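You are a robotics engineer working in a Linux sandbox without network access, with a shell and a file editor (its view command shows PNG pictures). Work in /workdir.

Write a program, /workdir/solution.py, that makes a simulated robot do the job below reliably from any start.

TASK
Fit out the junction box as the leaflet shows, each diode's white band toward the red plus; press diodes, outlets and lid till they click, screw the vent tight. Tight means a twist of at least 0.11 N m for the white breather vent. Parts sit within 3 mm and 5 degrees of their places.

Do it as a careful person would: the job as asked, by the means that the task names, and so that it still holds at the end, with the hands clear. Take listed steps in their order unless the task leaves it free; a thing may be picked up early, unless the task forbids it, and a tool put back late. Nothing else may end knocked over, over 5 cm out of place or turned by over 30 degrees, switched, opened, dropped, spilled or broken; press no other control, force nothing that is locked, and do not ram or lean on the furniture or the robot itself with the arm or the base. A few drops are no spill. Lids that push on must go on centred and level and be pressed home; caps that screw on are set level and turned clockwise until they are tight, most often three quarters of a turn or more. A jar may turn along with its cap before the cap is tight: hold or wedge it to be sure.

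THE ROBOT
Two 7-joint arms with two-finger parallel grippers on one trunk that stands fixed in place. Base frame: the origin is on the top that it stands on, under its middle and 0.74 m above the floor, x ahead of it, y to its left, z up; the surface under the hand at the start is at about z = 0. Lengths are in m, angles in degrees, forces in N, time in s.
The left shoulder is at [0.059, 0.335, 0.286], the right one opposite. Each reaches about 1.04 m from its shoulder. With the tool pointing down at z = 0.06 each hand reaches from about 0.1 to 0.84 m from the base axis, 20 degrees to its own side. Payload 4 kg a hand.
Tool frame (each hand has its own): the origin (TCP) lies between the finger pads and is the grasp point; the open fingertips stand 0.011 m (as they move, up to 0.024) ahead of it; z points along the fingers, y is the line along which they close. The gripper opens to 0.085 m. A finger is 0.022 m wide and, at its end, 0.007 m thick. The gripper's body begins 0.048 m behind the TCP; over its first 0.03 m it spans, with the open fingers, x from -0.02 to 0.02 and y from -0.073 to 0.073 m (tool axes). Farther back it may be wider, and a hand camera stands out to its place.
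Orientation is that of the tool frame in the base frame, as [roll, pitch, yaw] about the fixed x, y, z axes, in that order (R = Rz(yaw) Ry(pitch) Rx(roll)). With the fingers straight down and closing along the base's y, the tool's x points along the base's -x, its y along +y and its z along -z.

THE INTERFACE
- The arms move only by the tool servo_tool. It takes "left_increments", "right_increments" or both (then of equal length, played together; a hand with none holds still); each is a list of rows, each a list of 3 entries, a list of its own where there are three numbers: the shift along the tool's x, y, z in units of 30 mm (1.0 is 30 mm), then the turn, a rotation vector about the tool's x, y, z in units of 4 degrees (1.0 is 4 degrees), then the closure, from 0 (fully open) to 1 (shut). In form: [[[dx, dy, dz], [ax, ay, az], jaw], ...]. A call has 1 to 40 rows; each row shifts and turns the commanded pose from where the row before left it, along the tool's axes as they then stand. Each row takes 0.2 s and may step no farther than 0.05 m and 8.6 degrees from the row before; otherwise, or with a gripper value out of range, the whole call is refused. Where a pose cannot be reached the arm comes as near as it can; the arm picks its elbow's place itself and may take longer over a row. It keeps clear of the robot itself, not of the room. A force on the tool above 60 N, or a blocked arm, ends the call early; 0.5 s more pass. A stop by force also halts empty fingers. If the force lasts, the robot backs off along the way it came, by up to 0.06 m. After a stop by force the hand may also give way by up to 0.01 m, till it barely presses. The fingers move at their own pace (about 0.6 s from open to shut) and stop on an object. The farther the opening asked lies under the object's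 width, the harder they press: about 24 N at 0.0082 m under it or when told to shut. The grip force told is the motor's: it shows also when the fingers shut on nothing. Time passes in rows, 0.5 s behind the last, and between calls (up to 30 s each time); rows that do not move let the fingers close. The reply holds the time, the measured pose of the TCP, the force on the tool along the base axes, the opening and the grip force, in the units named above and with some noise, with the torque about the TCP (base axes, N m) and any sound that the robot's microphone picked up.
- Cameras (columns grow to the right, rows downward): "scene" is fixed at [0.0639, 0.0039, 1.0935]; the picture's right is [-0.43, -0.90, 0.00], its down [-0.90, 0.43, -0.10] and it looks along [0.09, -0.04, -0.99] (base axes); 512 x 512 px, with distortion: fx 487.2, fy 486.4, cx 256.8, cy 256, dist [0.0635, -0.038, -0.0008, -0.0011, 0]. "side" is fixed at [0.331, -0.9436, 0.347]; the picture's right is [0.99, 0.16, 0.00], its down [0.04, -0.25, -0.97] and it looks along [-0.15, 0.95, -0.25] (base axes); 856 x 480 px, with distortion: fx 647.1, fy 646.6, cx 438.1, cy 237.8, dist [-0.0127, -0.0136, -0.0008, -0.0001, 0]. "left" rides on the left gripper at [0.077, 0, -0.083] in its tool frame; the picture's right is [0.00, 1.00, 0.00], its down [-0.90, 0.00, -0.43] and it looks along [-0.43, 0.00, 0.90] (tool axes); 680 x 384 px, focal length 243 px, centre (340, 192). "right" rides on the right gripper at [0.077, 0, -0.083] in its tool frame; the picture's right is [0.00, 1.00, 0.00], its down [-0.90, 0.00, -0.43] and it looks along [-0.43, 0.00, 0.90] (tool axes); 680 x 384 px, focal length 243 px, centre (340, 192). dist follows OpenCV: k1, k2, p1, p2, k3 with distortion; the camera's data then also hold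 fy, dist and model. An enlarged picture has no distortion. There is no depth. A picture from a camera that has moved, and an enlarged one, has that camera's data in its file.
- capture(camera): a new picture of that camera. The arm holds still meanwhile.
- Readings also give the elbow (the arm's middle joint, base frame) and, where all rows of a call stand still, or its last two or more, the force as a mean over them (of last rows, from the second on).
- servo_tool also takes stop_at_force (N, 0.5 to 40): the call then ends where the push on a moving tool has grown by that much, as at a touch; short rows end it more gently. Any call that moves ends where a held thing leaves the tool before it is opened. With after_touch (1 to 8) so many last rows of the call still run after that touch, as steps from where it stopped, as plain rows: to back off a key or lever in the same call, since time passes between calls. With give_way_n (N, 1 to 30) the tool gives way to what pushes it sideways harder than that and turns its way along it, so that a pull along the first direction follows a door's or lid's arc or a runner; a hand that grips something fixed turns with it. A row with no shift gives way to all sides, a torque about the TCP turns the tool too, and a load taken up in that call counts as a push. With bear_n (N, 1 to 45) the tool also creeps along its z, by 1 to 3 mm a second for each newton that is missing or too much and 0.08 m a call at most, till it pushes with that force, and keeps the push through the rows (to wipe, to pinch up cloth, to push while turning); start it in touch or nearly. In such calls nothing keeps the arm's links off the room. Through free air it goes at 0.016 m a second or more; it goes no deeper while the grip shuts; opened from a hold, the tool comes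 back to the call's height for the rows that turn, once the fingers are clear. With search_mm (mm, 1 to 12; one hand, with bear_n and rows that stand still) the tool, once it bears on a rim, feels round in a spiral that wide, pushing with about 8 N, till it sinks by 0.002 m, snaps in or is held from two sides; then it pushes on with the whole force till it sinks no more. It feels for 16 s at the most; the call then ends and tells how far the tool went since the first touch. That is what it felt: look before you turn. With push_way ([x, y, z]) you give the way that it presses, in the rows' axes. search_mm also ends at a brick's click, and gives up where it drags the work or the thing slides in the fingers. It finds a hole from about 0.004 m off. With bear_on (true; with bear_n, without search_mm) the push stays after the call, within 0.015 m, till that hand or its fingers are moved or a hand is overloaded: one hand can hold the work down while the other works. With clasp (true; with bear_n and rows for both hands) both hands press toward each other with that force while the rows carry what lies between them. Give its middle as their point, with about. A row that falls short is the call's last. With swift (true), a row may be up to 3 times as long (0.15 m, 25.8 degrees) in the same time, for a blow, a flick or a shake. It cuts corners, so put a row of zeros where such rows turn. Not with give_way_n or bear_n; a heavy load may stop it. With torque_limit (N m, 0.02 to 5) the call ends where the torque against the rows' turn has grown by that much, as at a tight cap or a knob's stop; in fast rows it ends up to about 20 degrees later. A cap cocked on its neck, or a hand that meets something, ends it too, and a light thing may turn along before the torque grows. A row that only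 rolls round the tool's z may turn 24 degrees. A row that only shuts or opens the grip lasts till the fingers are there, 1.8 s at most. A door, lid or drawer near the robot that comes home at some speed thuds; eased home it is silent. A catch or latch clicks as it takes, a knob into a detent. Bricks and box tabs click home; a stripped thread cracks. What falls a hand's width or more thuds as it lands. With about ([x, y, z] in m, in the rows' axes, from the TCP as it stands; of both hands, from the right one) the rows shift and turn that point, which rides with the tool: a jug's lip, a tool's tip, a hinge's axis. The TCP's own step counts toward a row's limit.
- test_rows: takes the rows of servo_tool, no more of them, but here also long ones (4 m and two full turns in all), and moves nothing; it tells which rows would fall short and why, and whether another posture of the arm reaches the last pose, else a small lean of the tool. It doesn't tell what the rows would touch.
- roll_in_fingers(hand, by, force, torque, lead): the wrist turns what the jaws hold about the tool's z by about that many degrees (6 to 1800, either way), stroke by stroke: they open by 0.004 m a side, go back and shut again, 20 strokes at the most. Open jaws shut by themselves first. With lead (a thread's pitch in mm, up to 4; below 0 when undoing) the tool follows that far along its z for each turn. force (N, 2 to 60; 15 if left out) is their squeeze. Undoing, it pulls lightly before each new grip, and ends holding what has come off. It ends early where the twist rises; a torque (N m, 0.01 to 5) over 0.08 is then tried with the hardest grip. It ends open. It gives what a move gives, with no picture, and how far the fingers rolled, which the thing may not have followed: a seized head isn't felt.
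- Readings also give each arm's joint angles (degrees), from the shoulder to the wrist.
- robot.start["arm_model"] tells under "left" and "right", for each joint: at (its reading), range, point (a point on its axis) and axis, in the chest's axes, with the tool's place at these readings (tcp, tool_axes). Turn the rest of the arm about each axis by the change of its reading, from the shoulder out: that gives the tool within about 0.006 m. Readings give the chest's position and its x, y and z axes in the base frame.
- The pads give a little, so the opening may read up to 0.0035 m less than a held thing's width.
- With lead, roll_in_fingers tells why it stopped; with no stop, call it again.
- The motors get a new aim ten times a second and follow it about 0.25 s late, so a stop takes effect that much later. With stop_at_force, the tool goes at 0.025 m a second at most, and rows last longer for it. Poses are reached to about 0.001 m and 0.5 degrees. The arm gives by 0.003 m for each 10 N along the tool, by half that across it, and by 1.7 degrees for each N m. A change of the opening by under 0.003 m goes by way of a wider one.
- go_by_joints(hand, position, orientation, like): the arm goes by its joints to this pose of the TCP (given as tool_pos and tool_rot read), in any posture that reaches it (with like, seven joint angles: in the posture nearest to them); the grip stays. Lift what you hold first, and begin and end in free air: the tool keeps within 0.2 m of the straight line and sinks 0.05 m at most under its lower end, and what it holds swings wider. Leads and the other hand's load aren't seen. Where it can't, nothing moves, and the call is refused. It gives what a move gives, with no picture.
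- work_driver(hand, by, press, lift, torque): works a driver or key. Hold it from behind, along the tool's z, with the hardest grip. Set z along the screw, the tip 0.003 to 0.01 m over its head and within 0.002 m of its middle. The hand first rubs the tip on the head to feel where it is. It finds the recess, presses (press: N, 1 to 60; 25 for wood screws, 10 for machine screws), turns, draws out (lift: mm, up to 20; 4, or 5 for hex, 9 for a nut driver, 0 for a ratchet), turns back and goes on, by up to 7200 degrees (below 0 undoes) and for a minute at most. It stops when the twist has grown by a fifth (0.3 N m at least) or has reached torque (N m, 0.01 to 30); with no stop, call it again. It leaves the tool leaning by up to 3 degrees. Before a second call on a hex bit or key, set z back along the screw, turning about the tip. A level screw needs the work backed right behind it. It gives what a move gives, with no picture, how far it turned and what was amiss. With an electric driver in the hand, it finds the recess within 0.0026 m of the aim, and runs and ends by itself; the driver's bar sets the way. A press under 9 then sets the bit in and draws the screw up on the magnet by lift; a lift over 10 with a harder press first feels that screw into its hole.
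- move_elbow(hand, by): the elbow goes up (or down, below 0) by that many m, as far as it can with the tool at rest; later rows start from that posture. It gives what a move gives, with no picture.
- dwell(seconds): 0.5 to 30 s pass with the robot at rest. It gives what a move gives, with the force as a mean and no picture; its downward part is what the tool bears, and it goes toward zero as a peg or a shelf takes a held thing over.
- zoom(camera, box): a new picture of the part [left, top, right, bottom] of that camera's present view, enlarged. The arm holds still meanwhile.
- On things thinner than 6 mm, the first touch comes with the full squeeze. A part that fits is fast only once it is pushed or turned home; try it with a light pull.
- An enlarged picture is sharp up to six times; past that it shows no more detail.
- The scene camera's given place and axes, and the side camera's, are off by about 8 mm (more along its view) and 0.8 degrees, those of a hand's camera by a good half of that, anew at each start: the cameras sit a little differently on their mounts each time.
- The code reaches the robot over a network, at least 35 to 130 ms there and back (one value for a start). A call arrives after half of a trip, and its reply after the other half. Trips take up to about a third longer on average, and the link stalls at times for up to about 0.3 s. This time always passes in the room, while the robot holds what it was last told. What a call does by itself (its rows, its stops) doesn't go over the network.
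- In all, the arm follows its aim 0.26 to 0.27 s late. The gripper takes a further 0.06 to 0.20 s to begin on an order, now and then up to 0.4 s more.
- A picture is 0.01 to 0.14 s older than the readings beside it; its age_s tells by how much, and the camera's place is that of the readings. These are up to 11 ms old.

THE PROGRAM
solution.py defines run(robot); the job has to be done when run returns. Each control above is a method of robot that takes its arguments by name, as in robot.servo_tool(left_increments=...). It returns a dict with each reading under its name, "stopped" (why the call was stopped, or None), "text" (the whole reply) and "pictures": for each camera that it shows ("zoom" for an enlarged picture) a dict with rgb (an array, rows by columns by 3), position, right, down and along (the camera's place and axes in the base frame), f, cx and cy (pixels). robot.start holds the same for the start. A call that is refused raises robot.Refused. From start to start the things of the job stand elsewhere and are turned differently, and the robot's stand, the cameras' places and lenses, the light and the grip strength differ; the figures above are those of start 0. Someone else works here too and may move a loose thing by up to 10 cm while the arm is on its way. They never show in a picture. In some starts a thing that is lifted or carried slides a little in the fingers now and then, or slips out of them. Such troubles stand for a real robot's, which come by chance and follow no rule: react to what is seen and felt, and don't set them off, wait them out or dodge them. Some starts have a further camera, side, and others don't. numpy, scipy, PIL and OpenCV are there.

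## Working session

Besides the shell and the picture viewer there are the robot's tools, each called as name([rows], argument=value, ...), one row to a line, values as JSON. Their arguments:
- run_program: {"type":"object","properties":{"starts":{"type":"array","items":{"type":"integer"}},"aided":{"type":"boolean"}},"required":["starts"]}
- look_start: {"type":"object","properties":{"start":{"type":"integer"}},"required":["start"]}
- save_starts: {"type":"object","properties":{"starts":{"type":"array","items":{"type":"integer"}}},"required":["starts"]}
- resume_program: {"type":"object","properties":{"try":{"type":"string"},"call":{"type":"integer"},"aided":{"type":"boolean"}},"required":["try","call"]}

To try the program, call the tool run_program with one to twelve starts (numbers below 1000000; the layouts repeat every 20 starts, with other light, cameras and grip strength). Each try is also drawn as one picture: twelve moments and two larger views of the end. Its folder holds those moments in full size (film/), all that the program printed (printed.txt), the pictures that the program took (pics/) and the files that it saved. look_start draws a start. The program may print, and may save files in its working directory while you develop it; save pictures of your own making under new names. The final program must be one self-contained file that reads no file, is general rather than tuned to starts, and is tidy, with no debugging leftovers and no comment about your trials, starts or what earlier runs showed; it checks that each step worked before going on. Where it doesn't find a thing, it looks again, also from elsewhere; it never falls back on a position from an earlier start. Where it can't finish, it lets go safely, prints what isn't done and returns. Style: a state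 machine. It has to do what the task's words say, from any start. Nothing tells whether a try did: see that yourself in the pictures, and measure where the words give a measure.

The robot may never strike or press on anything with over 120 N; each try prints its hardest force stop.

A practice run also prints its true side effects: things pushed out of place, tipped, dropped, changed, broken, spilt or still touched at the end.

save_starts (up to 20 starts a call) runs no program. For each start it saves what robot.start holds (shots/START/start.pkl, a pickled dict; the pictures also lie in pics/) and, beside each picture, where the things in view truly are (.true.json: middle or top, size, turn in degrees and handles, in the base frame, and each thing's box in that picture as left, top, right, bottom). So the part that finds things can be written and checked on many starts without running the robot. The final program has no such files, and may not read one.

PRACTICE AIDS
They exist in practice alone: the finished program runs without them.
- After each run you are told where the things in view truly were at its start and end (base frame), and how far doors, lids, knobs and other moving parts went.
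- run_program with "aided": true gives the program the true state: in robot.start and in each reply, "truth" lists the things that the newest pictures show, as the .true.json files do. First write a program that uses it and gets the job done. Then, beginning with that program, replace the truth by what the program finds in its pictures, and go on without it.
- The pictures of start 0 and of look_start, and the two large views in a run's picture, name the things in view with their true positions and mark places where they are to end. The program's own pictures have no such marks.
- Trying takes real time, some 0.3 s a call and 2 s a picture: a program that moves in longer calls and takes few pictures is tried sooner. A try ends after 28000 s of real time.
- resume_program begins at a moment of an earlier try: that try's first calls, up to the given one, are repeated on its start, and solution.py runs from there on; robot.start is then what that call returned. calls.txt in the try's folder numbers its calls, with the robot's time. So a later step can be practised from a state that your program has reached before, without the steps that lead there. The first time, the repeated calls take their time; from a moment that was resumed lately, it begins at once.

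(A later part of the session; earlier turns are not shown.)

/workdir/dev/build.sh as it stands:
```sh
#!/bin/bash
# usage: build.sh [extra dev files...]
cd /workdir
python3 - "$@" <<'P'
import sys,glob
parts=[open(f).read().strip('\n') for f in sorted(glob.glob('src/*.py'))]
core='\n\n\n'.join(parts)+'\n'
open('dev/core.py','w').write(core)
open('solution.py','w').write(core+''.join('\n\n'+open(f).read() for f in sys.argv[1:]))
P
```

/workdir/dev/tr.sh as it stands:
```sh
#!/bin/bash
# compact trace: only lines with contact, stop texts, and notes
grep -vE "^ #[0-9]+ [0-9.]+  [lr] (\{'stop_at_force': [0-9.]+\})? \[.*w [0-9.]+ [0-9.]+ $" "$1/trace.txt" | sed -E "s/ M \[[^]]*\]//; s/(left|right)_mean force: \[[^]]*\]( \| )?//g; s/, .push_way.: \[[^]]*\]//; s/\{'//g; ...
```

run_program(starts=[90,100,101,102,103,104,105,106,107,108])

```text
start 90: the program ran to its end; ended at 810 s after 451 calls; force stops 0; side effects: none; picture: runs/037_start90/film.png
truly, at the start (base frame, m): brass terminal block middle [0.474, -0.142, 0.005], turned -171.0 degrees; brass terminal block middle [0.245, -0.112, 0.005], turned 91.0 degrees; brass terminal block middle [0.317, 0.207, 0.005], turned -58.0 degrees; brass terminal block middle [0.495, 0.108, 0.005], turned 82.0 degrees; bypass diode middle [0.412, 0.245, 0.01], turned 82.0 degrees; bypass diode middle [0.235, 0.083, 0.01], turned 51.0 degrees; bypass diode middle [0.297, -0.256, 0.01], turned -42.0 degrees; red cable outlet middle [0.231, -0.039, 0.01], turned -14.0 degrees; blue cable outlet middle [0.221, -0.19, 0.01], turned 163.0 degrees; finned lid middle [0.411, -0.298, 0.011], turned 73.0 degrees; white breather vent middle [0.482, -0.053, 0.01], turned 121.0 degrees; diode board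 middle [0.408, 0.11, 0.006], turned -90.0 degrees; junction box leaflet middle [0.637, -0.08, 0.133], turned -90.0 degrees; junction box housing middle [0.378, -0.08, 0.021], turned -90.0 degrees; scrap tray middle [0.428, 0.33, 0.015], turned -90.0 degrees; worn wheel middle [0.288, 0.34, 0.013], turned -90.0 degrees
truly, at the end (base frame, m): brass terminal block middle [0.384, -0.118, 0.015], turned -90.0 degrees; brass terminal block middle [0.384, -0.092, 0.015], turned 90.0 degrees; brass terminal block middle [0.384, -0.067, 0.015], turned -90.0 degrees; brass terminal block middle [0.384, -0.041, 0.015], turned -90.0 degrees; bypass diode middle [0.384, -0.054, 0.023], turned -90.0 degrees; bypass diode middle [0.384, -0.08, 0.023], turned -90.0 degrees; bypass diode middle [0.384, -0.105, 0.023], turned -90.0 degrees; red cable outlet middle [0.328, -0.041, 0.026], turned -90.0 degrees; blue cable outlet middle [0.329, -0.119, 0.026], turned -90.0 degrees; finned lid middle [0.378, -0.08, 0.042], turned 90.0 degrees; white breather vent middle [0.378, -0.08, 0.056], turned 119.0 degrees; untidy teal t-shirt middle [0.316, -0.79, 0.008], its own corners (two of the hem, then the upper outer ends) [[0.125, -0.697, 0.002], [0.233, -0.61, 0.002], [0.131, -0.799, 0.008], [0.118, -0.723, 0.001]], the middle of its top edge [0.453, -0.603, 0.011], 33% lying open; roller parts board middle [0.368, 0.62, 0.01], turned -90.0 degrees; new wheel middle [0.428, 0.62, 0.021], turned -90.0 degrees; worn wheel middle [0.288, 0.34, 0.013], turned -90.0 degrees
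insert: the red outlet does not go in
All parts are fitted.
real 1382 s, 351 MB

start 100: the program ran to its end; ended at 1112 s after 612 calls; force stops 0; side effects: none; picture: runs/037_start100/film.png
truly, at the start (base frame, m): brass terminal block middle [0.181, -0.068, 0.005], turned 87.0 degrees; brass terminal block middle [0.493, 0.075, 0.005], turned 7.0 degrees; brass terminal block middle [0.157, 0.243, 0.005], turned 107.0 degrees; brass terminal block middle [0.498, -0.159, 0.005], turned -107.0 degrees; bypass diode middle [0.259, 0.055, 0.01], turned 89.0 degrees; bypass diode middle [0.512, -0.01, 0.01], turned 124.0 degrees; bypass diode middle [0.278, 0.215, 0.01], turned 79.0 degrees; red cable outlet middle [0.338, -0.26, 0.01], turned 92.0 degrees; blue cable outlet middle [0.08, -0.208, 0.01], turned 92.0 degrees; finned lid middle [0.456, -0.283, 0.011], turned 102.0 degrees; white breather vent middle [0.284, -0.109, 0.01], turned -91.0 degrees; junction box housing middle [0.378, -0.08, 0.021], turned -90.0 degrees; junction box leaflet middle [0.637, -0.08, 0.133], turned -90.0 degrees; scrap tray middle [0.428, 0.33, 0.015], turned -90.0 degrees; roller leaflet middle [0.637, 0.48, 0.133], turned -90.0 degrees; diode board middle [0.408, 0.11, 0.006], turned -90.0 degrees
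truly, at the end (base frame, m): brass terminal block middle [0.384, -0.067, 0.015], turned -90.0 degrees; brass terminal block middle [0.385, -0.118, 0.015], turned 90.0 degrees; brass terminal block middle [0.384, -0.041, 0.015], turned 91.0 degrees; brass terminal block middle [0.384, -0.092, 0.015], turned 90.0 degrees; bypass diode middle [0.384, -0.105, 0.023], turned -90.0 degrees; bypass diode middle [0.384, -0.08, 0.023], turned -90.0 degrees; bypass diode middle [0.384, -0.053, 0.023], turned -90.0 degrees; red cable outlet middle [0.329, -0.041, 0.026], turned -90.0 degrees; blue cable outlet middle [0.329, -0.119, 0.026], turned -90.0 degrees; finned lid middle [0.378, -0.079, 0.042], turned 90.0 degrees; white breather vent middle [0.378, -0.079, 0.056], turned 177.0 degrees; roller parts board middle [0.368, 0.62, 0.01], turned -90.0 degrees; untidy teal t-shirt middle [0.316, -0.79, 0.008], its own corners (two of the hem, then the upper outer ends) [[0.125, -0.697, 0.002], [0.232, -0.61, 0.002], [0.13, -0.799, 0.008], [0.117, -0.723, 0.001]], the middle of its top edge [0.453, -0.603, 0.011], 33% lying open; new wheel middle [0.428, 0.62, 0.021], turned -90.0 degrees; worn wheel middle [0.288, 0.34, 0.013], turned -90.0 degrees
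carry: stopped in row 10 (right hand): the held thing left the tool; the commanded pose is now the measured one
carry: the terminal block has slid in the fingers
carry: stopped in row 14 (right hand): the held thing left the tool; the commanded pose is now the measured one
All parts are fitted.
real 1934 s, 440 MB

start 101: the program ran to its end; ended at 1003 s after 552 calls; force stops 0; side effects: none; picture: runs/037_start101/film.png
truly, at the start (base frame, m): brass terminal block middle [0.383, 0.277, 0.005], turned -33.0 degrees; brass terminal block middle [0.185, 0.014, 0.005], turned -70.0 degrees; brass terminal block middle [0.175, 0.243, 0.005], turned -41.0 degrees; brass terminal block middle [0.436, 0.04, 0.005], turned 92.0 degrees; bypass diode middle [0.232, 0.115, 0.01], turned 67.0 degrees; bypass diode middle [0.449, 0.126, 0.01], turned -67.0 degrees; bypass diode middle [0.189, 0.175, 0.01], turned 118.0 degrees; red cable outlet middle [0.215, -0.353, 0.01], turned -149.0 degrees; blue cable outlet middle [0.049, -0.143, 0.01], turned -157.0 degrees; finned lid middle [0.387, -0.333, 0.011], turned 74.0 degrees; white breather vent middle [0.351, -0.171, 0.01], turned -55.0 degrees; junction box leaflet middle [0.587, -0.03, 0.133], turned -90.0 degrees; scrap tray middle [0.378, 0.38, 0.015], turned -90.0 degrees; junction box housing middle [0.328, -0.03, 0.021], turned -90.0 degrees; roller leaflet middle [0.587, 0.53, 0.133], turned -90.0 degrees; worn wheel middle [0.238, 0.39, 0.013], turned -90.0 degrees
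truly, at the end (base frame, m): brass terminal block middle [0.335, -0.069, 0.015], turned -90.0 degrees; brass terminal block middle [0.335, -0.043, 0.015], turned -90.0 degrees; brass terminal block middle [0.334, -0.017, 0.015], turned -90.0 degrees; brass terminal block middle [0.334, 0.009, 0.015], turned 90.0 degrees; bypass diode middle [0.334, -0.056, 0.023], turned -90.0 degrees; bypass diode middle [0.334, -0.03, 0.023], turned -90.0 degrees; bypass diode middle [0.334, -0.004, 0.023], turned -90.0 degrees; red cable outlet middle [0.279, 0.009, 0.026], turned -90.0 degrees; blue cable outlet middle [0.279, -0.069, 0.026], turned -90.0 degrees; finned lid middle [0.329, -0.029, 0.042], turned -90.0 degrees; white breather vent middle [0.329, -0.029, 0.056], turned -36.0 degrees; untidy teal t-shirt middle [0.266, -0.74, 0.008], its own corners (two of the hem, then the upper outer ends) [[0.075, -0.647, 0.002], [0.182, -0.56, 0.002], [0.08, -0.749, 0.008], [0.067, -0.673, 0.001]], the middle of its top edge [0.403, -0.553, 0.011], 33% lying open; roller parts board middle [0.318, 0.67, 0.01], turned -90.0 degrees; new wheel middle [0.378, 0.67, 0.021], turned -90.0 degrees; worn wheel middle [0.238, 0.39, 0.013], turned -90.0 degrees; scrap tray middle [0.378, 0.38, 0.015], turned -90.0 degrees
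carry: stopped in row 16 (right hand): the held thing left the tool; the commanded pose is now the measured one
carry: stopped in row 8 (right hand): the held thing left the tool; the commanded pose is now the measured one
All parts are fitted.
real 1686 s, 409 MB

start 102: the program ran to its end; ended at 881 s after 475 calls; force stops 0; side effects: none; picture: runs/037_start102/film.png
truly, at the start (base frame, m): brass terminal block middle [0.229, 0.0, 0.005], turned -74.0 degrees; brass terminal block middle [0.463, 0.224, 0.005], turned 14.0 degrees; brass terminal block middle [0.214, -0.107, 0.005], turned 49.0 degrees; brass terminal block middle [0.493, 0.103, 0.005], turned 153.0 degrees; bypass diode middle [0.485, 0.172, 0.01], turned -122.0 degrees; bypass diode middle [0.312, 0.143, 0.01], turned 5.0 degrees; bypass diode middle [0.106, -0.056, 0.01], turned 122.0 degrees; red cable outlet middle [0.266, -0.405, 0.01], turned 129.0 degrees; blue cable outlet middle [0.23, -0.249, 0.01], turned -87.0 degrees; finned lid middle [0.402, -0.34, 0.011], turned -86.0 degrees; white breather vent middle [0.321, 0.255, 0.01], turned 20.0 degrees; junction box leaflet middle [0.637, -0.08, 0.133], turned -90.0 degrees; diode board middle [0.408, 0.11, 0.006], turned -90.0 degrees; junction box housing middle [0.378, -0.08, 0.021], turned -90.0 degrees; scrap tray middle [0.428, 0.33, 0.015], turned -90.0 degrees; worn wheel middle [0.288, 0.34, 0.013], turned -90.0 degrees
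truly, at the end (base frame, m): brass terminal block middle [0.385, -0.093, 0.015], turned -90.0 degrees; brass terminal block middle [0.384, -0.067, 0.015], turned -90.0 degrees; brass terminal block middle [0.385, -0.119, 0.015], turned -90.0 degrees; brass terminal block middle [0.384, -0.041, 0.015], turned 90.0 degrees; bypass diode middle [0.384, -0.106, 0.023], turned -90.0 degrees; bypass diode middle [0.384, -0.08, 0.023], turned -90.0 degrees; bypass diode middle [0.384, -0.054, 0.023], turned -90.0 degrees; red cable outlet middle [0.329, -0.041, 0.026], turned -90.0 degrees; blue cable outlet middle [0.329, -0.119, 0.026], turned -90.0 degrees; finned lid middle [0.378, -0.079, 0.042], turned -90.0 degrees; white breather vent middle [0.378, -0.079, 0.056], turned -1.0 degrees; roller parts board middle [0.368, 0.62, 0.01], turned -90.0 degrees; untidy teal t-shirt middle [0.316, -0.79, 0.008], its own corners (two of the hem, then the upper outer ends) [[0.125, -0.697, 0.002], [0.233, -0.61, 0.002], [0.131, -0.799, 0.008], [0.118, -0.723, 0.001]], the middle of its top edge [0.453, -0.603, 0.011], 33% lying open; new wheel middle [0.428, 0.62, 0.021], turned -90.0 degrees; worn wheel middle [0.288, 0.34, 0.013], turned -90.0 degrees
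pick: the terminal block is not where it should be
insert: the diode does not go in
All parts are fitted.
real 1486 s, 391 MB

start 103: the program ran to its end; ended at 744 s after 418 calls; force stops 0; side effects: none; picture: runs/037_start103/film.png
truly, at the start (base frame, m): brass terminal block middle [0.244, 0.177, 0.005], turned 73.0 degrees; brass terminal block middle [0.241, 0.113, 0.005], turned -174.0 degrees; brass terminal block middle [0.489, -0.058, 0.005], turned 57.0 degrees; brass terminal block middle [0.129, -0.03, 0.005], turned -117.0 degrees; bypass diode middle [0.291, 0.076, 0.01], turned -93.0 degrees; bypass diode middle [0.346, -0.181, 0.01], turned 17.0 degrees; bypass diode middle [0.481, -0.124, 0.01], turned -74.0 degrees; red cable outlet middle [0.25, -0.092, 0.01], turned 26.0 degrees; blue cable outlet middle [0.22, -0.237, 0.01], turned 174.0 degrees; finned lid middle [0.418, -0.304, 0.011], turned -86.0 degrees; white breather vent middle [0.269, 0.013, 0.01], turned -50.0 degrees; junction box leaflet middle [0.637, -0.08, 0.133], turned -90.0 degrees; junction box housing middle [0.378, -0.08, 0.021], turned -90.0 degrees; diode board middle [0.408, 0.11, 0.006], turned -90.0 degrees; scrap tray middle [0.428, 0.33, 0.015], turned -90.0 degrees; worn wheel middle [0.288, 0.34, 0.013], turned -90.0 degrees
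truly, at the end (base frame, m): brass terminal block middle [0.385, -0.118, 0.015], turned 91.0 degrees; brass terminal block middle [0.385, -0.092, 0.015], turned -90.0 degrees; brass terminal block middle [0.384, -0.04, 0.015], turned 90.0 degrees; brass terminal block middle [0.384, -0.066, 0.015], turned -90.0 degrees; bypass diode middle [0.384, -0.053, 0.023], turned -90.0 degrees; bypass diode middle [0.384, -0.106, 0.023], turned -90.0 degrees; bypass diode middle [0.384, -0.079, 0.023], turned -90.0 degrees; red cable outlet middle [0.329, -0.041, 0.026], turned -90.0 degrees; blue cable outlet middle [0.329, -0.119, 0.026], turned -90.0 degrees; finned lid middle [0.378, -0.079, 0.042], turned -90.0 degrees; white breather vent middle [0.378, -0.079, 0.056], turned -61.0 degrees; roller parts board middle [0.368, 0.62, 0.01], turned -90.0 degrees; untidy teal t-shirt middle [0.316, -0.79, 0.008], its own corners (two of the hem, then the upper outer ends) [[0.125, -0.697, 0.002], [0.233, -0.61, 0.002], [0.131, -0.799, 0.008], [0.118, -0.723, 0.001]], the middle of its top edge [0.453, -0.603, 0.011], 33% lying open; new wheel middle [0.428, 0.62, 0.021], turned -90.0 degrees; worn wheel middle [0.288, 0.34, 0.013], turned -90.0 degrees
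pick: the terminal block is not where it should be
All parts are fitted.
real 1238 s, 391 MB

start 104: the program ran to its end; ended at 754 s after 446 calls; force stops 0; side effects: none; picture: runs/037_start104/film.png
truly, at the start (base frame, m): brass terminal block middle [0.134, 0.093, 0.005], turned -19.0 degrees; brass terminal block middle [0.254, 0.087, 0.005], turned -44.0 degrees; brass terminal block middle [0.105, 0.02, 0.005], turned 102.0 degrees; brass terminal block middle [0.233, -0.077, 0.005], turned 85.0 degrees; bypass diode middle [0.484, 0.01, 0.01], turned -129.0 degrees; bypass diode middle [0.211, -0.007, 0.01], turned 63.0 degrees; bypass diode middle [0.274, 0.264, 0.01], turned -105.0 degrees; red cable outlet middle [0.273, -0.244, 0.01], turned -15.0 degrees; blue cable outlet middle [0.151, -0.186, 0.01], turned 45.0 degrees; finned lid middle [0.427, -0.349, 0.011], turned 89.0 degrees; white breather vent middle [0.202, 0.257, 0.01], turned 19.0 degrees; junction box leaflet middle [0.616, -0.057, 0.133], turned -89.0 degrees; junction box housing middle [0.378, -0.08, 0.021], turned -90.0 degrees; scrap tray middle [0.428, 0.33, 0.015], turned -90.0 degrees; worn wheel middle [0.288, 0.34, 0.013], turned -90.0 degrees; roller leaflet middle [0.637, 0.48, 0.133], turned -90.0 degrees
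truly, at the end (base frame, m): brass terminal block middle [0.384, -0.092, 0.015], turned -90.0 degrees; brass terminal block middle [0.385, -0.118, 0.015], turned -90.0 degrees; brass terminal block middle [0.384, -0.041, 0.015], turned 90.0 degrees; brass terminal block middle [0.384, -0.066, 0.015], turned -90.0 degrees; bypass diode middle [0.384, -0.105, 0.023], turned -90.0 degrees; bypass diode middle [0.384, -0.053, 0.023], turned -90.0 degrees; bypass diode middle [0.384, -0.079, 0.023], turned -90.0 degrees; red cable outlet middle [0.329, -0.041, 0.026], turned -90.0 degrees; blue cable outlet middle [0.329, -0.119, 0.026], turned -90.0 degrees; finned lid middle [0.378, -0.08, 0.041], turned 90.0 degrees; white breather vent middle [0.378, -0.08, 0.055], turned -5.0 degrees; roller parts board middle [0.368, 0.62, 0.01], turned -90.0 degrees; untidy teal t-shirt middle [0.316, -0.79, 0.008], its own corners (two of the hem, then the upper outer ends) [[0.125, -0.697, 0.002], [0.233, -0.61, 0.002], [0.131, -0.799, 0.008], [0.118, -0.723, 0.001]], the middle of its top edge [0.453, -0.603, 0.011], 33% lying open; new wheel middle [0.428, 0.62, 0.021], turned -90.0 degrees; worn wheel middle [0.288, 0.34, 0.013], turned -90.0 degrees
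All parts are fitted.
real 1229 s, 280 MB

start 105: the program ran to its end; ended at 873 s after 500 calls; force stops 0; side effects: none; picture: runs/037_start105/film.png
truly, at the start (base frame, m): brass terminal block middle [0.273, 0.002, 0.005], turned -155.0 degrees; brass terminal block middle [0.255, -0.151, 0.005], turned -45.0 degrees; brass terminal block middle [0.132, 0.013, 0.005], turned -92.0 degrees; brass terminal block middle [0.227, 0.096, 0.005], turned 48.0 degrees; bypass diode middle [0.457, 0.011, 0.01], turned 83.0 degrees; bypass diode middle [0.202, -0.09, 0.01], turned -154.0 degrees; bypass diode middle [0.29, 0.155, 0.01], turned 36.0 degrees; red cable outlet middle [0.381, -0.386, 0.01], turned -96.0 degrees; blue cable outlet middle [0.158, -0.168, 0.01], turned 52.0 degrees; finned lid middle [0.36, -0.248, 0.011], turned -178.0 degrees; white breather vent middle [0.105, 0.146, 0.01], turned 129.0 degrees; diode board middle [0.408, 0.11, 0.006], turned -90.0 degrees; scrap tray middle [0.428, 0.33, 0.015], turned -90.0 degrees; junction box leaflet middle [0.605, -0.063, 0.133], turned -97.0 degrees; worn wheel middle [0.288, 0.34, 0.013], turned -90.0 degrees; junction box housing middle [0.378, -0.08, 0.021], turned -90.0 degrees
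truly, at the end (base frame, m): brass terminal block middle [0.384, -0.119, 0.015], turned -90.0 degrees; brass terminal block middle [0.384, -0.067, 0.015], turned -90.0 degrees; brass terminal block middle [0.384, -0.041, 0.015], turned -90.0 degrees; brass terminal block middle [0.384, -0.093, 0.015], turned -90.0 degrees; bypass diode middle [0.384, -0.106, 0.023], turned -90.0 degrees; bypass diode middle [0.384, -0.08, 0.023], turned -90.0 degrees; bypass diode middle [0.384, -0.054, 0.023], turned -90.0 degrees; red cable outlet middle [0.329, -0.041, 0.026], turned -90.0 degrees; blue cable outlet middle [0.329, -0.119, 0.026], turned -90.0 degrees; finned lid middle [0.378, -0.08, 0.042], turned 90.0 degrees; white breather vent middle [0.378, -0.08, 0.056], turned 116.0 degrees; roller parts board middle [0.368, 0.62, 0.01], turned -90.0 degrees; untidy teal t-shirt middle [0.316, -0.79, 0.008], its own corners (two of the hem, then the upper outer ends) [[0.125, -0.697, 0.002], [0.232, -0.61, 0.002], [0.13, -0.799, 0.008], [0.117, -0.723, 0.001]], the middle of its top edge [0.453, -0.603, 0.011], 33% lying open; new wheel middle [0.428, 0.62, 0.021], turned -90.0 degrees; worn wheel middle [0.288, 0.34, 0.013], turned -90.0 degrees
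insert: the red outlet does not go in
carry: the vent has slid in the fingers
screw: the vent is not tight: it has come off its thread and is still held
All parts are fitted.
real 1491 s, 363 MB

start 106: the program ran to its end; ended at 782 s after 431 calls; force stops 0; side effects: none; picture: runs/037_start106/film.png
truly, at the start (base frame, m): brass terminal block middle [0.19, 0.206, 0.005], turned 32.0 degrees; brass terminal block middle [0.269, -0.043, 0.005], turned 66.0 degrees; brass terminal block middle [0.303, 0.23, 0.005], turned 88.0 degrees; brass terminal block middle [0.311, 0.341, 0.005], turned 30.0 degrees; bypass diode middle [0.235, 0.304, 0.01], turned 15.0 degrees; bypass diode middle [0.477, 0.068, 0.01], turned -67.0 degrees; bypass diode middle [0.174, 0.125, 0.01], turned -152.0 degrees; red cable outlet middle [0.502, -0.048, 0.01], turned 176.0 degrees; blue cable outlet middle [0.206, -0.244, 0.01], turned -28.0 degrees; finned lid middle [0.345, -0.242, 0.011], turned 37.0 degrees; white breather vent middle [0.306, -0.128, 0.01], turned -136.0 degrees; junction box housing middle [0.378, 0.02, 0.021], turned -90.0 degrees; scrap tray middle [0.428, 0.43, 0.015], turned -90.0 degrees; roller leaflet middle [0.637, 0.58, 0.133], turned -90.0 degrees; worn wheel middle [0.288, 0.44, 0.013], turned -90.0 degrees; junction box leaflet middle [0.637, 0.02, 0.133], turned -90.0 degrees
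truly, at the end (base frame, m): brass terminal block middle [0.384, 0.033, 0.015], turned 90.0 degrees; brass terminal block middle [0.384, 0.059, 0.015], turned 90.0 degrees; brass terminal block middle [0.384, 0.007, 0.015], turned -90.0 degrees; brass terminal block middle [0.385, -0.019, 0.015], turned -89.0 degrees; bypass diode middle [0.384, -0.006, 0.023], turned -90.0 degrees; bypass diode middle [0.384, 0.045, 0.023], turned -90.0 degrees; bypass diode middle [0.384, 0.02, 0.023], turned -90.0 degrees; red cable outlet middle [0.328, 0.058, 0.026], turned -90.0 degrees; blue cable outlet middle [0.329, -0.02, 0.026], turned -90.0 degrees; finned lid middle [0.378, 0.019, 0.042], turned 90.0 degrees; white breather vent middle [0.378, 0.019, 0.056], turned -172.0 degrees; untidy teal t-shirt middle [0.316, -0.69, 0.008], its own corners (two of the hem, then the upper outer ends) [[0.125, -0.597, 0.002], [0.232, -0.51, 0.002], [0.13, -0.699, 0.008], [0.117, -0.623, 0.001]], the middle of its top edge [0.453, -0.503, 0.011], 33% lying open; roller parts board middle [0.368, 0.72, 0.01], turned -90.0 degrees; worn wheel middle [0.288, 0.44, 0.013], turned -90.0 degrees; new wheel middle [0.428, 0.72, 0.021], turned -90.0 degrees; scrap tray middle [0.428, 0.43, 0.015], turned -90.0 degrees
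pick: the terminal block is not where it should be
All parts are fitted.
real 1311 s, 422 MB

start 107: the program ran to its end; ended at 678 s after 397 calls; force stops 0; side effects: none; picture: runs/037_start107/film.png
truly, at the start (base frame, m): brass terminal block middle [0.28, 0.25, 0.005], turned -16.0 degrees; brass terminal block middle [0.269, -0.013, 0.005], turned -51.0 degrees; brass terminal block middle [0.246, -0.076, 0.005], turned -157.0 degrees; brass terminal block middle [0.277, -0.336, 0.005], turned 29.0 degrees; bypass diode middle [0.503, -0.085, 0.01], turned -82.0 degrees; bypass diode middle [0.139, 0.214, 0.01], turned 103.0 degrees; bypass diode middle [0.265, 0.109, 0.01], turned 144.0 degrees; red cable outlet middle [0.093, -0.031, 0.01], turned -160.0 degrees; blue cable outlet middle [0.363, -0.227, 0.01], turned -96.0 degrees; finned lid middle [0.377, -0.387, 0.011], turned 81.0 degrees; white breather vent middle [0.498, 0.077, 0.01], turned -45.0 degrees; diode board middle [0.408, 0.11, 0.006], turned -90.0 degrees; scrap tray middle [0.428, 0.33, 0.015], turned -90.0 degrees; junction box housing middle [0.378, -0.08, 0.021], turned -90.0 degrees; worn wheel middle [0.288, 0.34, 0.013], turned -90.0 degrees; junction box leaflet middle [0.637, -0.08, 0.133], turned -90.0 degrees
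truly, at the end (base frame, m): brass terminal block middle [0.384, -0.066, 0.015], turned -90.0 degrees; brass terminal block middle [0.384, -0.04, 0.015], turned -90.0 degrees; brass terminal block middle [0.384, -0.092, 0.015], turned 90.0 degrees; brass terminal block middle [0.384, -0.118, 0.015], turned 90.0 degrees; bypass diode middle [0.384, -0.053, 0.023], turned -90.0 degrees; bypass diode middle [0.384, -0.079, 0.023], turned -90.0 degrees; bypass diode middle [0.384, -0.105, 0.023], turned -90.0 degrees; red cable outlet middle [0.328, -0.041, 0.026], turned -90.0 degrees; blue cable outlet middle [0.329, -0.119, 0.026], turned -90.0 degrees; finned lid middle [0.378, -0.079, 0.042], turned 90.0 degrees; white breather vent middle [0.378, -0.079, 0.056], turned -64.0 degrees; roller parts board middle [0.368, 0.62, 0.01], turned -90.0 degrees; untidy teal t-shirt middle [0.316, -0.79, 0.008], its own corners (two of the hem, then the upper outer ends) [[0.125, -0.697, 0.002], [0.233, -0.61, 0.002], [0.131, -0.799, 0.008], [0.118, -0.723, 0.001]], the middle of its top edge [0.453, -0.603, 0.011], 33% lying open; new wheel middle [0.428, 0.62, 0.021], turned -90.0 degrees; worn wheel middle [0.288, 0.34, 0.013], turned -90.0 degrees
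All parts are fitted.
real 1317 s, 277 MB

start 108: the program ran to its end; ended at 1146 s after 609 calls; force stops 0; side effects: none; picture: runs/037_start108/film.png
truly, at the start (base frame, m): brass terminal block middle [0.278, 0.233, 0.005], turned -17.0 degrees; brass terminal block middle [0.315, 0.157, 0.005], turned 164.0 degrees; brass terminal block middle [0.42, 0.325, 0.005], turned -60.0 degrees; brass terminal block middle [0.3, 0.343, 0.005], turned 72.0 degrees; bypass diode middle [0.364, -0.122, 0.01], turned -79.0 degrees; bypass diode middle [0.496, 0.078, 0.01], turned 31.0 degrees; bypass diode middle [0.3, 0.057, 0.01], turned 63.0 degrees; red cable outlet middle [0.197, -0.141, 0.01], turned -67.0 degrees; blue cable outlet middle [0.113, -0.188, 0.01], turned -174.0 degrees; finned lid middle [0.377, -0.236, 0.011], turned 37.0 degrees; white breather vent middle [0.239, 0.181, 0.01], turned -88.0 degrees; scrap tray middle [0.428, 0.43, 0.015], turned -90.0 degrees; junction box housing middle [0.378, 0.02, 0.021], turned -90.0 degrees; roller leaflet middle [0.636, 0.58, 0.133], turned -90.0 degrees; worn wheel middle [0.288, 0.44, 0.013], turned -90.0 degrees; junction box leaflet middle [0.632, 0.031, 0.133], turned -89.0 degrees
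truly, at the end (base frame, m): brass terminal block middle [0.384, 0.007, 0.015], turned -89.0 degrees; brass terminal block middle [0.384, -0.019, 0.015], turned 90.0 degrees; brass terminal block middle [0.384, 0.059, 0.015], turned 90.0 degrees; brass terminal block middle [0.384, 0.033, 0.015], turned 91.0 degrees; bypass diode middle [0.384, 0.046, 0.023], turned -90.0 degrees; bypass diode middle [0.384, 0.021, 0.023], turned -90.0 degrees; bypass diode middle [0.384, -0.006, 0.023], turned -90.0 degrees; red cable outlet middle [0.328, 0.059, 0.026], turned -90.0 degrees; blue cable outlet middle [0.329, -0.019, 0.026], turned -89.0 degrees; finned lid middle [0.378, 0.02, 0.042], turned 90.0 degrees; white breather vent middle [0.378, 0.02, 0.056], turned -170.0 degrees; untidy teal t-shirt middle [0.316, -0.69, 0.008], its own corners (two of the hem, then the upper outer ends) [[0.125, -0.597, 0.002], [0.233, -0.51, 0.002], [0.131, -0.699, 0.008], [0.118, -0.623, 0.001]], the middle of its top edge [0.453, -0.503, 0.011], 33% lying open; roller parts board middle [0.368, 0.72, 0.01], turned -90.0 degrees; worn wheel middle [0.288, 0.44, 0.013], turned -90.0 degrees; new wheel middle [0.428, 0.72, 0.021], turned -90.0 degrees; scrap tray middle [0.428, 0.43, 0.015], turned -90.0 degrees
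carry: stopped in row 11 (left hand): the held thing left the tool; the commanded pose is now the measured one
set_down: stopped in row 7 (left hand): the held thing left the tool; the commanded pose is now the measured one
All parts are fitted.
real 1932 s, 378 MB
```

```bash
cd /workdir; for s in 90 102 105; do echo "--- $s"; dev/tr.sh runs/037_start$s 190 | grep -B14 -A2 "does not go in"; done; echo; dev/tr.sh runs/037_start105 260 | grep -B16 -A40 "come off its thread" | tail -58; grep -c pop runs/037_*/trace.txt
```

```text
--- 90
   fit red outlet [-0.12 0.04 -0.14 -0.16 0.06 0.08] 0.93
   fit red outlet [-0.12 0.04 -0.14 -0.16 0.06 0.08] 0.93
   fit housing [0.37 -0.25 0.0 0.0 0.0 0.37] 0.82
   off [-0.16 0.5 21.7 -0.05 0.02 -0.2]
   off [0.94 0.7 24.1 -0.05 0.02 -0.1]
   off [-0.37 -1.4 22.0 -0.05 0.02 0.3]
   off [0.24 0.06 22.1 0.05 0.02 -0.2]
== INSERT red outlet call 287 cpu 79
 #288 440.9  r saf: 4} [330.8 -40.1 70.8] F [0.5 0.4 -0.5] w 22.0 42.8 stopped in row 5 : TOUCH
 #289 442.7  r bear_n: 6} [331.1 -39.9 70.6] F [0.3 0.0 4.5] w 22.0 42.4 
   off [0.8 1.29 18.5 0.26 -0.08 -0.19]
 #290 452.6  r bear_n: 10 search_mm: 3} [336.1 -39.9 60.0] F [-0.5 -0.8 1.8] w 22.0 42.7 the right tool went since the first touch: [0.005 0.0002 -0.0107] | stopped in row 5 : it sank and be
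 #291 454.8  r bear_n: 8} [336.1 -39.9 59.8] F [-0.1 -2.0 8.6] w 22.0 42.8 
   off [5.49 0.9 7.71 -0.35 0.41 -0.1]
!! SETBACK the red outlet does not go in 
== RECOVER red outlet call 291 cpu 79
 #292 455.9  r  [336.1 -39.9 59.8] F [-0.7 -2.5 8.2] w 22.0 42.4 
--- 102
   fit diode [0.21 0.42 -0.0 2.09 -0.73 -0.43] 0.82
   fit diode [0.21 0.42 -0.0 2.08 -0.73 -0.43] 0.82
   fit housing [0.35 -0.24 0.0 0.0 0.0 0.3] 0.81
   off [1.46 0.55 10.5 -0.23 0.3 -0.15]
   off [-0.65 -0.33 9.89 -0.04 -0.2 -0.13]
   off [-0.15 1.26 9.29 0.47 -0.0 0.36]
   off [0.46 -0.55 10.7 -0.23 0.3 -0.15]
== INSERT diode call 242 cpu 111
 #243 398.8  l saf: 4} [385.4 -80.6 53.6] F [0.2 -0.2 0.5] w 13.9 42.5 stopped in row 5 : TOUCH
 #244 400.6  l bear_n: 6} [385.4 -81.0 53.5] F [0.3 1.6 6.0] w 13.9 42.5 
   off [0.56 -2.09 7.0 -0.13 0.3 -0.15]
 #245 410.3  l bear_n: 10 search_mm: 3} [382.9 -88.6 48.4] F [2.4 0.7 1.2] w 13.9 43.1 the left tool went since the first touch: [-0.0024 -0.0078 -0.0048]
 #246 412.5  l bear_n: 8} [383.5 -89.1 46.4] F [2.0 2.0 8.5] w 13.9 42.7 
   off [-1.14 -10.18 -0.11 -0.14 -0.1 -0.13]
!! SETBACK the diode does not go in 
== RECOVER diode call 246 cpu 111
 #247 413.5  l  [383.5 -89.2 46.4] F [0.0 2.8 7.8] w 13.9 42.7 
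--- 105
   fit red outlet [-0.09 0.0 -0.13 -0.01 0.01 -0.03] 0.92
   fit red outlet [-0.09 0.0 -0.13 -0.01 0.01 -0.03] 0.92
   fit red outlet [-0.09 0.0 -0.13 -0.01 0.01 -0.03] 0.92
   fit red outlet [-0.09 0.0 -0.13 -0.01 0.01 -0.03] 0.92
   fit housing [-0.04 0.42 0.0 0.0 0.0 -0.24] 0.81
   off [-0.63 0.04 22.3 -0.01 0.03 0.41]
   off [0.16 -0.04 22.2 -0.01 0.03 -0.19]
== INSERT red outlet call 292 cpu 93
 #293 436.6  r saf: 4} [331.6 -39.9 72.1] F [0.2 -0.1 0.3] w 22.0 26.7 stopped in row 5 : TOUCH
 #294 438.4  r bear_n: 6} [331.8 -39.6 71.8] F [-0.7 -1.4 6.6] w 22.0 27.2 
   off [1.1 0.72 18.7 0.09 0.13 -0.09]
 #295 450.7  r bear_n: 10 search_mm: 3} [337.2 -40.0 60.1] F [0.5 -0.6 1.0] w 22.0 26.6 the right tool went since the first touch: [0.0055 -0.0006 -0.0119] | stopped in row 5 : it sank and b
 #296 452.9  r bear_n: 8} [337.3 -40.0 59.8] F [-0.3 -2.6 9.5] w 22.0 26.8 
   off [6.67 0.13 6.7 -0.21 0.02 0.2]
!! SETBACK the red outlet does not go in 
== RECOVER red outlet call 296 cpu 93
 #297 453.9  r  [337.3 -40.0 59.8] F [-0.7 -1.9 9.6] w 22.0 27.0 

   fit vent [-0.22 -0.09 -0.03 -0.25 0.52 -0.41] 0.82
   fit vent [-0.26 -0.09 -0.02 -0.25 0.66 -0.38] 0.82
   fit vent [-0.22 -0.09 -0.03 -0.25 0.52 -0.42] 0.82
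   fit vent [-0.23 -0.09 -0.03 -0.25 0.57 -0.4] 0.82
   fit housing [-0.46 -0.57 0.0 0.0 0.0 1.03] 0.68
   off [0.07 -1.29 9.84 -0.14 0.13 0.13]
   off [0.36 0.12 8.84 -0.14 0.13 0.13]
== INSERT vent call 462 cpu 162
 #463 722.2  r saf: 4} [380.0 -78.3 86.3] F [0.1 -0.3 0.3] w 21.8 26.5 stopped in row 4 : TOUCH
 #464 724.0  r bear_n: 6} [380.3 -78.4 86.2] F [-1.0 -1.0 4.1] w 21.8 27.2 
   off [0.91 -0.37 7.24 -0.13 0.03 0.13]
 #465 733.5  r bear_n: 10 search_mm: 3} [378.7 -80.4 83.8] F [0.8 0.8 0.2] w 21.8 27.2 the right tool went since the first touch: [-0.0014 -0.0022 -0.0025] | stopped in row 5 : it sank and bears again or is held from two sides; the commanded pose is now the me
 #466 735.6  r bear_n: 8} [378.8 -80.3 83.7] F [-1.6 -0.9 9.6] w 21.8 26.9 
   off [-0.63 -0.53 4.7 0.07 -1.46 0.23]
== SCREW vent call 466 cpu 162
 #467 782.9 roll_in_fingers r by: 900 force: 15 torque: 0.16 lead: 1.5} [376.5 -80.3 80.9] F [0.2 -0.4 0.4] w 21.8 27.4 fingers rolled: 731.0 | strokes: 5 | stopped: it has come off its thread and is still held
 #468 784.1  r  [376.5 -80.3 80.9] F [-0.3 0.2 0.5] w 30.3 0.1 
!! SETBACK the vent is not tight: it has come off its thread and is still held 
== RECOVER vent call 469 cpu 162
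 #470 786.4  r  [376.9 -80.0 105.5] F [0.5 -0.5 -0.6] w 30.3 0.0 
== FIND vent call 470 cpu 162
 #472 789.2  r  [327.5 -36.9 99.9] F [-0.6 0.1 -0.9] w 85.3 0.0 
 #475 792.3  r  [373.1 -2.0 99.8] F [-0.8 -0.5 0.2] w 85.3 0.0 
   locate vent []
   rummage #476 vent 30 [(1.15 [377.0 -80.0 57.0] [-0.0 -0.0 1.0]) (1.15 [377.0 -80.0 57.0] [0.0 -0.0 1.0])]
== PICK vent call 476 cpu 170
 #478 803.7  r  [376.6 -80.8 137.0] F [-0.8 0.5 0.0] w 33.9 0.1 
   fit vent [0.33 -0.02 0.02 0.12 -0.03 1.3] 0.94
   fit vent [0.33 -0.02 0.02 0.13 -0.03 1.3] 0.94
   fit vent [0.33 -0.02 0.02 0.13 -0.03 1.3] 0.94
   fit vent [0.33 -0.02 0.02 0.13 -0.05 1.21] 0.94
   fit vent [0.33 -0.02 0.02 0.12 -0.04 1.24] 0.94
   fit vent [0.33 -0.02 0.02 0.13 -0.04 1.2] 0.94
   fit vent [-0.35 0.27 0.01 0.24 0.03 1.42] 0.93
   fit vent [-0.35 0.27 0.01 0.24 0.02 1.39] 0.93
   fit vent [-0.35 0.27 0.01 0.24 0.02 1.4] 0.93
   fit vent [-0.41 0.28 0.01 0.25 0.28 -7.34] 0.93
   fit vent [-0.41 0.28 0.01 0.25 0.29 -7.35] 0.93
   fit vent [-0.33 0.27 0.01 0.24 -0.06 1.08] 0.93
   fit vent [0.15 -0.13 -0.0 0.27 0.1 1.18] 0.91
   fit vent [0.14 -0.14 -0.0 0.26 0.11 1.3] 0.9
   fit vent [0.14 -0.14 -0.0 0.26 0.12 1.3] 0.9
   fit vent [0.14 -0.14 -0.0 0.27 0.11 1.24] 0.9
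   fit vent [0.14 -0.14 -0.0 0.26 0.11 1.28] 0.9
   fit vent [0.14 -0.14 -0.0 0.26 0.11 1.28] 0.9
 #484 810.2  r  [377.3 -80.0 81.9] F [-0.1 -1.4 -0.3] w 21.4 26.8 
   grip right 21.7 33.7 0.0 None
== INSERT vent call 484 cpu 172
   off [-0.74 -0.39 2.35 0.62 -0.17 -75.41]
 #485 811.4  r saf: 4} [377.3 -80.0 81.9] F [0.4 -3.3 0.4] w 21.4 26.6 stopped in row 3 : TOUCH
 #486 813.1  r bear_n: 6} [377.3 -80.0 81.9] F [-1.3 -5.5 7.1] w 21.4 26.7 
   off [-0.74 -0.39 2.35 0.62 -0.17 -75.51]
== SCREW vent call 486 cpu 172
 #487 851.5 roll_in_fingers r by: 900 force: 15 torque: 0.16 lead: 1.5} [377.1 -80.5 80.6] F [-0.3 0.2 -0.3] w 32.2 0.0 fingers rolled: 343.0 | strokes: 5 | stopped: the twist at the wrist rose to the torque asked for
 #488 852.6  r  [377.1 -80.5 80.6] F [-0.1 -0.7 0.3] w 39.8 0.0 
== CHECK vent call 489 cpu 172
   fit vent [-0.81 -0.54 0.18 0.21 -0.22 -0.06] 0.93
   fit vent [-0.81 -0.54 0.18 0.21 -0.22 -0.06] 0.93
runs/037_start100/trace.txt:0
runs/037_start101/trace.txt:0
runs/037_start102/trace.txt:0
runs/037_start103/trace.txt:0
runs/037_start104/trace.txt:0
runs/037_start105/trace.txt:0
runs/037_start106/trace.txt:0
runs/037_start107/trace.txt:0
runs/037_start108/trace.txt:0
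runs/037_start90/trace.txt:0
```

```bash
cd /workdir && for r in runs/037_*; do echo "$r $(grep -o 'heard:[^|]*' $r/trace.txt | grep -oE 'snap|click|pop|crack|thud' | sort | uniq -c | tr '\n' ' ') tight:$(grep -c 'rose to the torque' $r/trace.txt)"; done; dev/build.sh && awk 'length>120' solution.py | wc -l && python3 -m pyflakes solution.py 2>&1 | head; wc -l solution.py
```

```text
runs/037_start100       6 snap  tight:1
runs/037_start101       6 snap  tight:1
runs/037_start102       6 snap  tight:1
runs/037_start103       6 snap  tight:1
runs/037_start104       6 snap  tight:1
runs/037_start105       6 snap  tight:1
runs/037_start106       6 snap  tight:1
runs/037_start107       6 snap  tight:1
runs/037_start108       6 snap  tight:1
runs/037_start90       6 snap  tight:1
0
python3.13: No module named pyflakes
2036 solution.py
```

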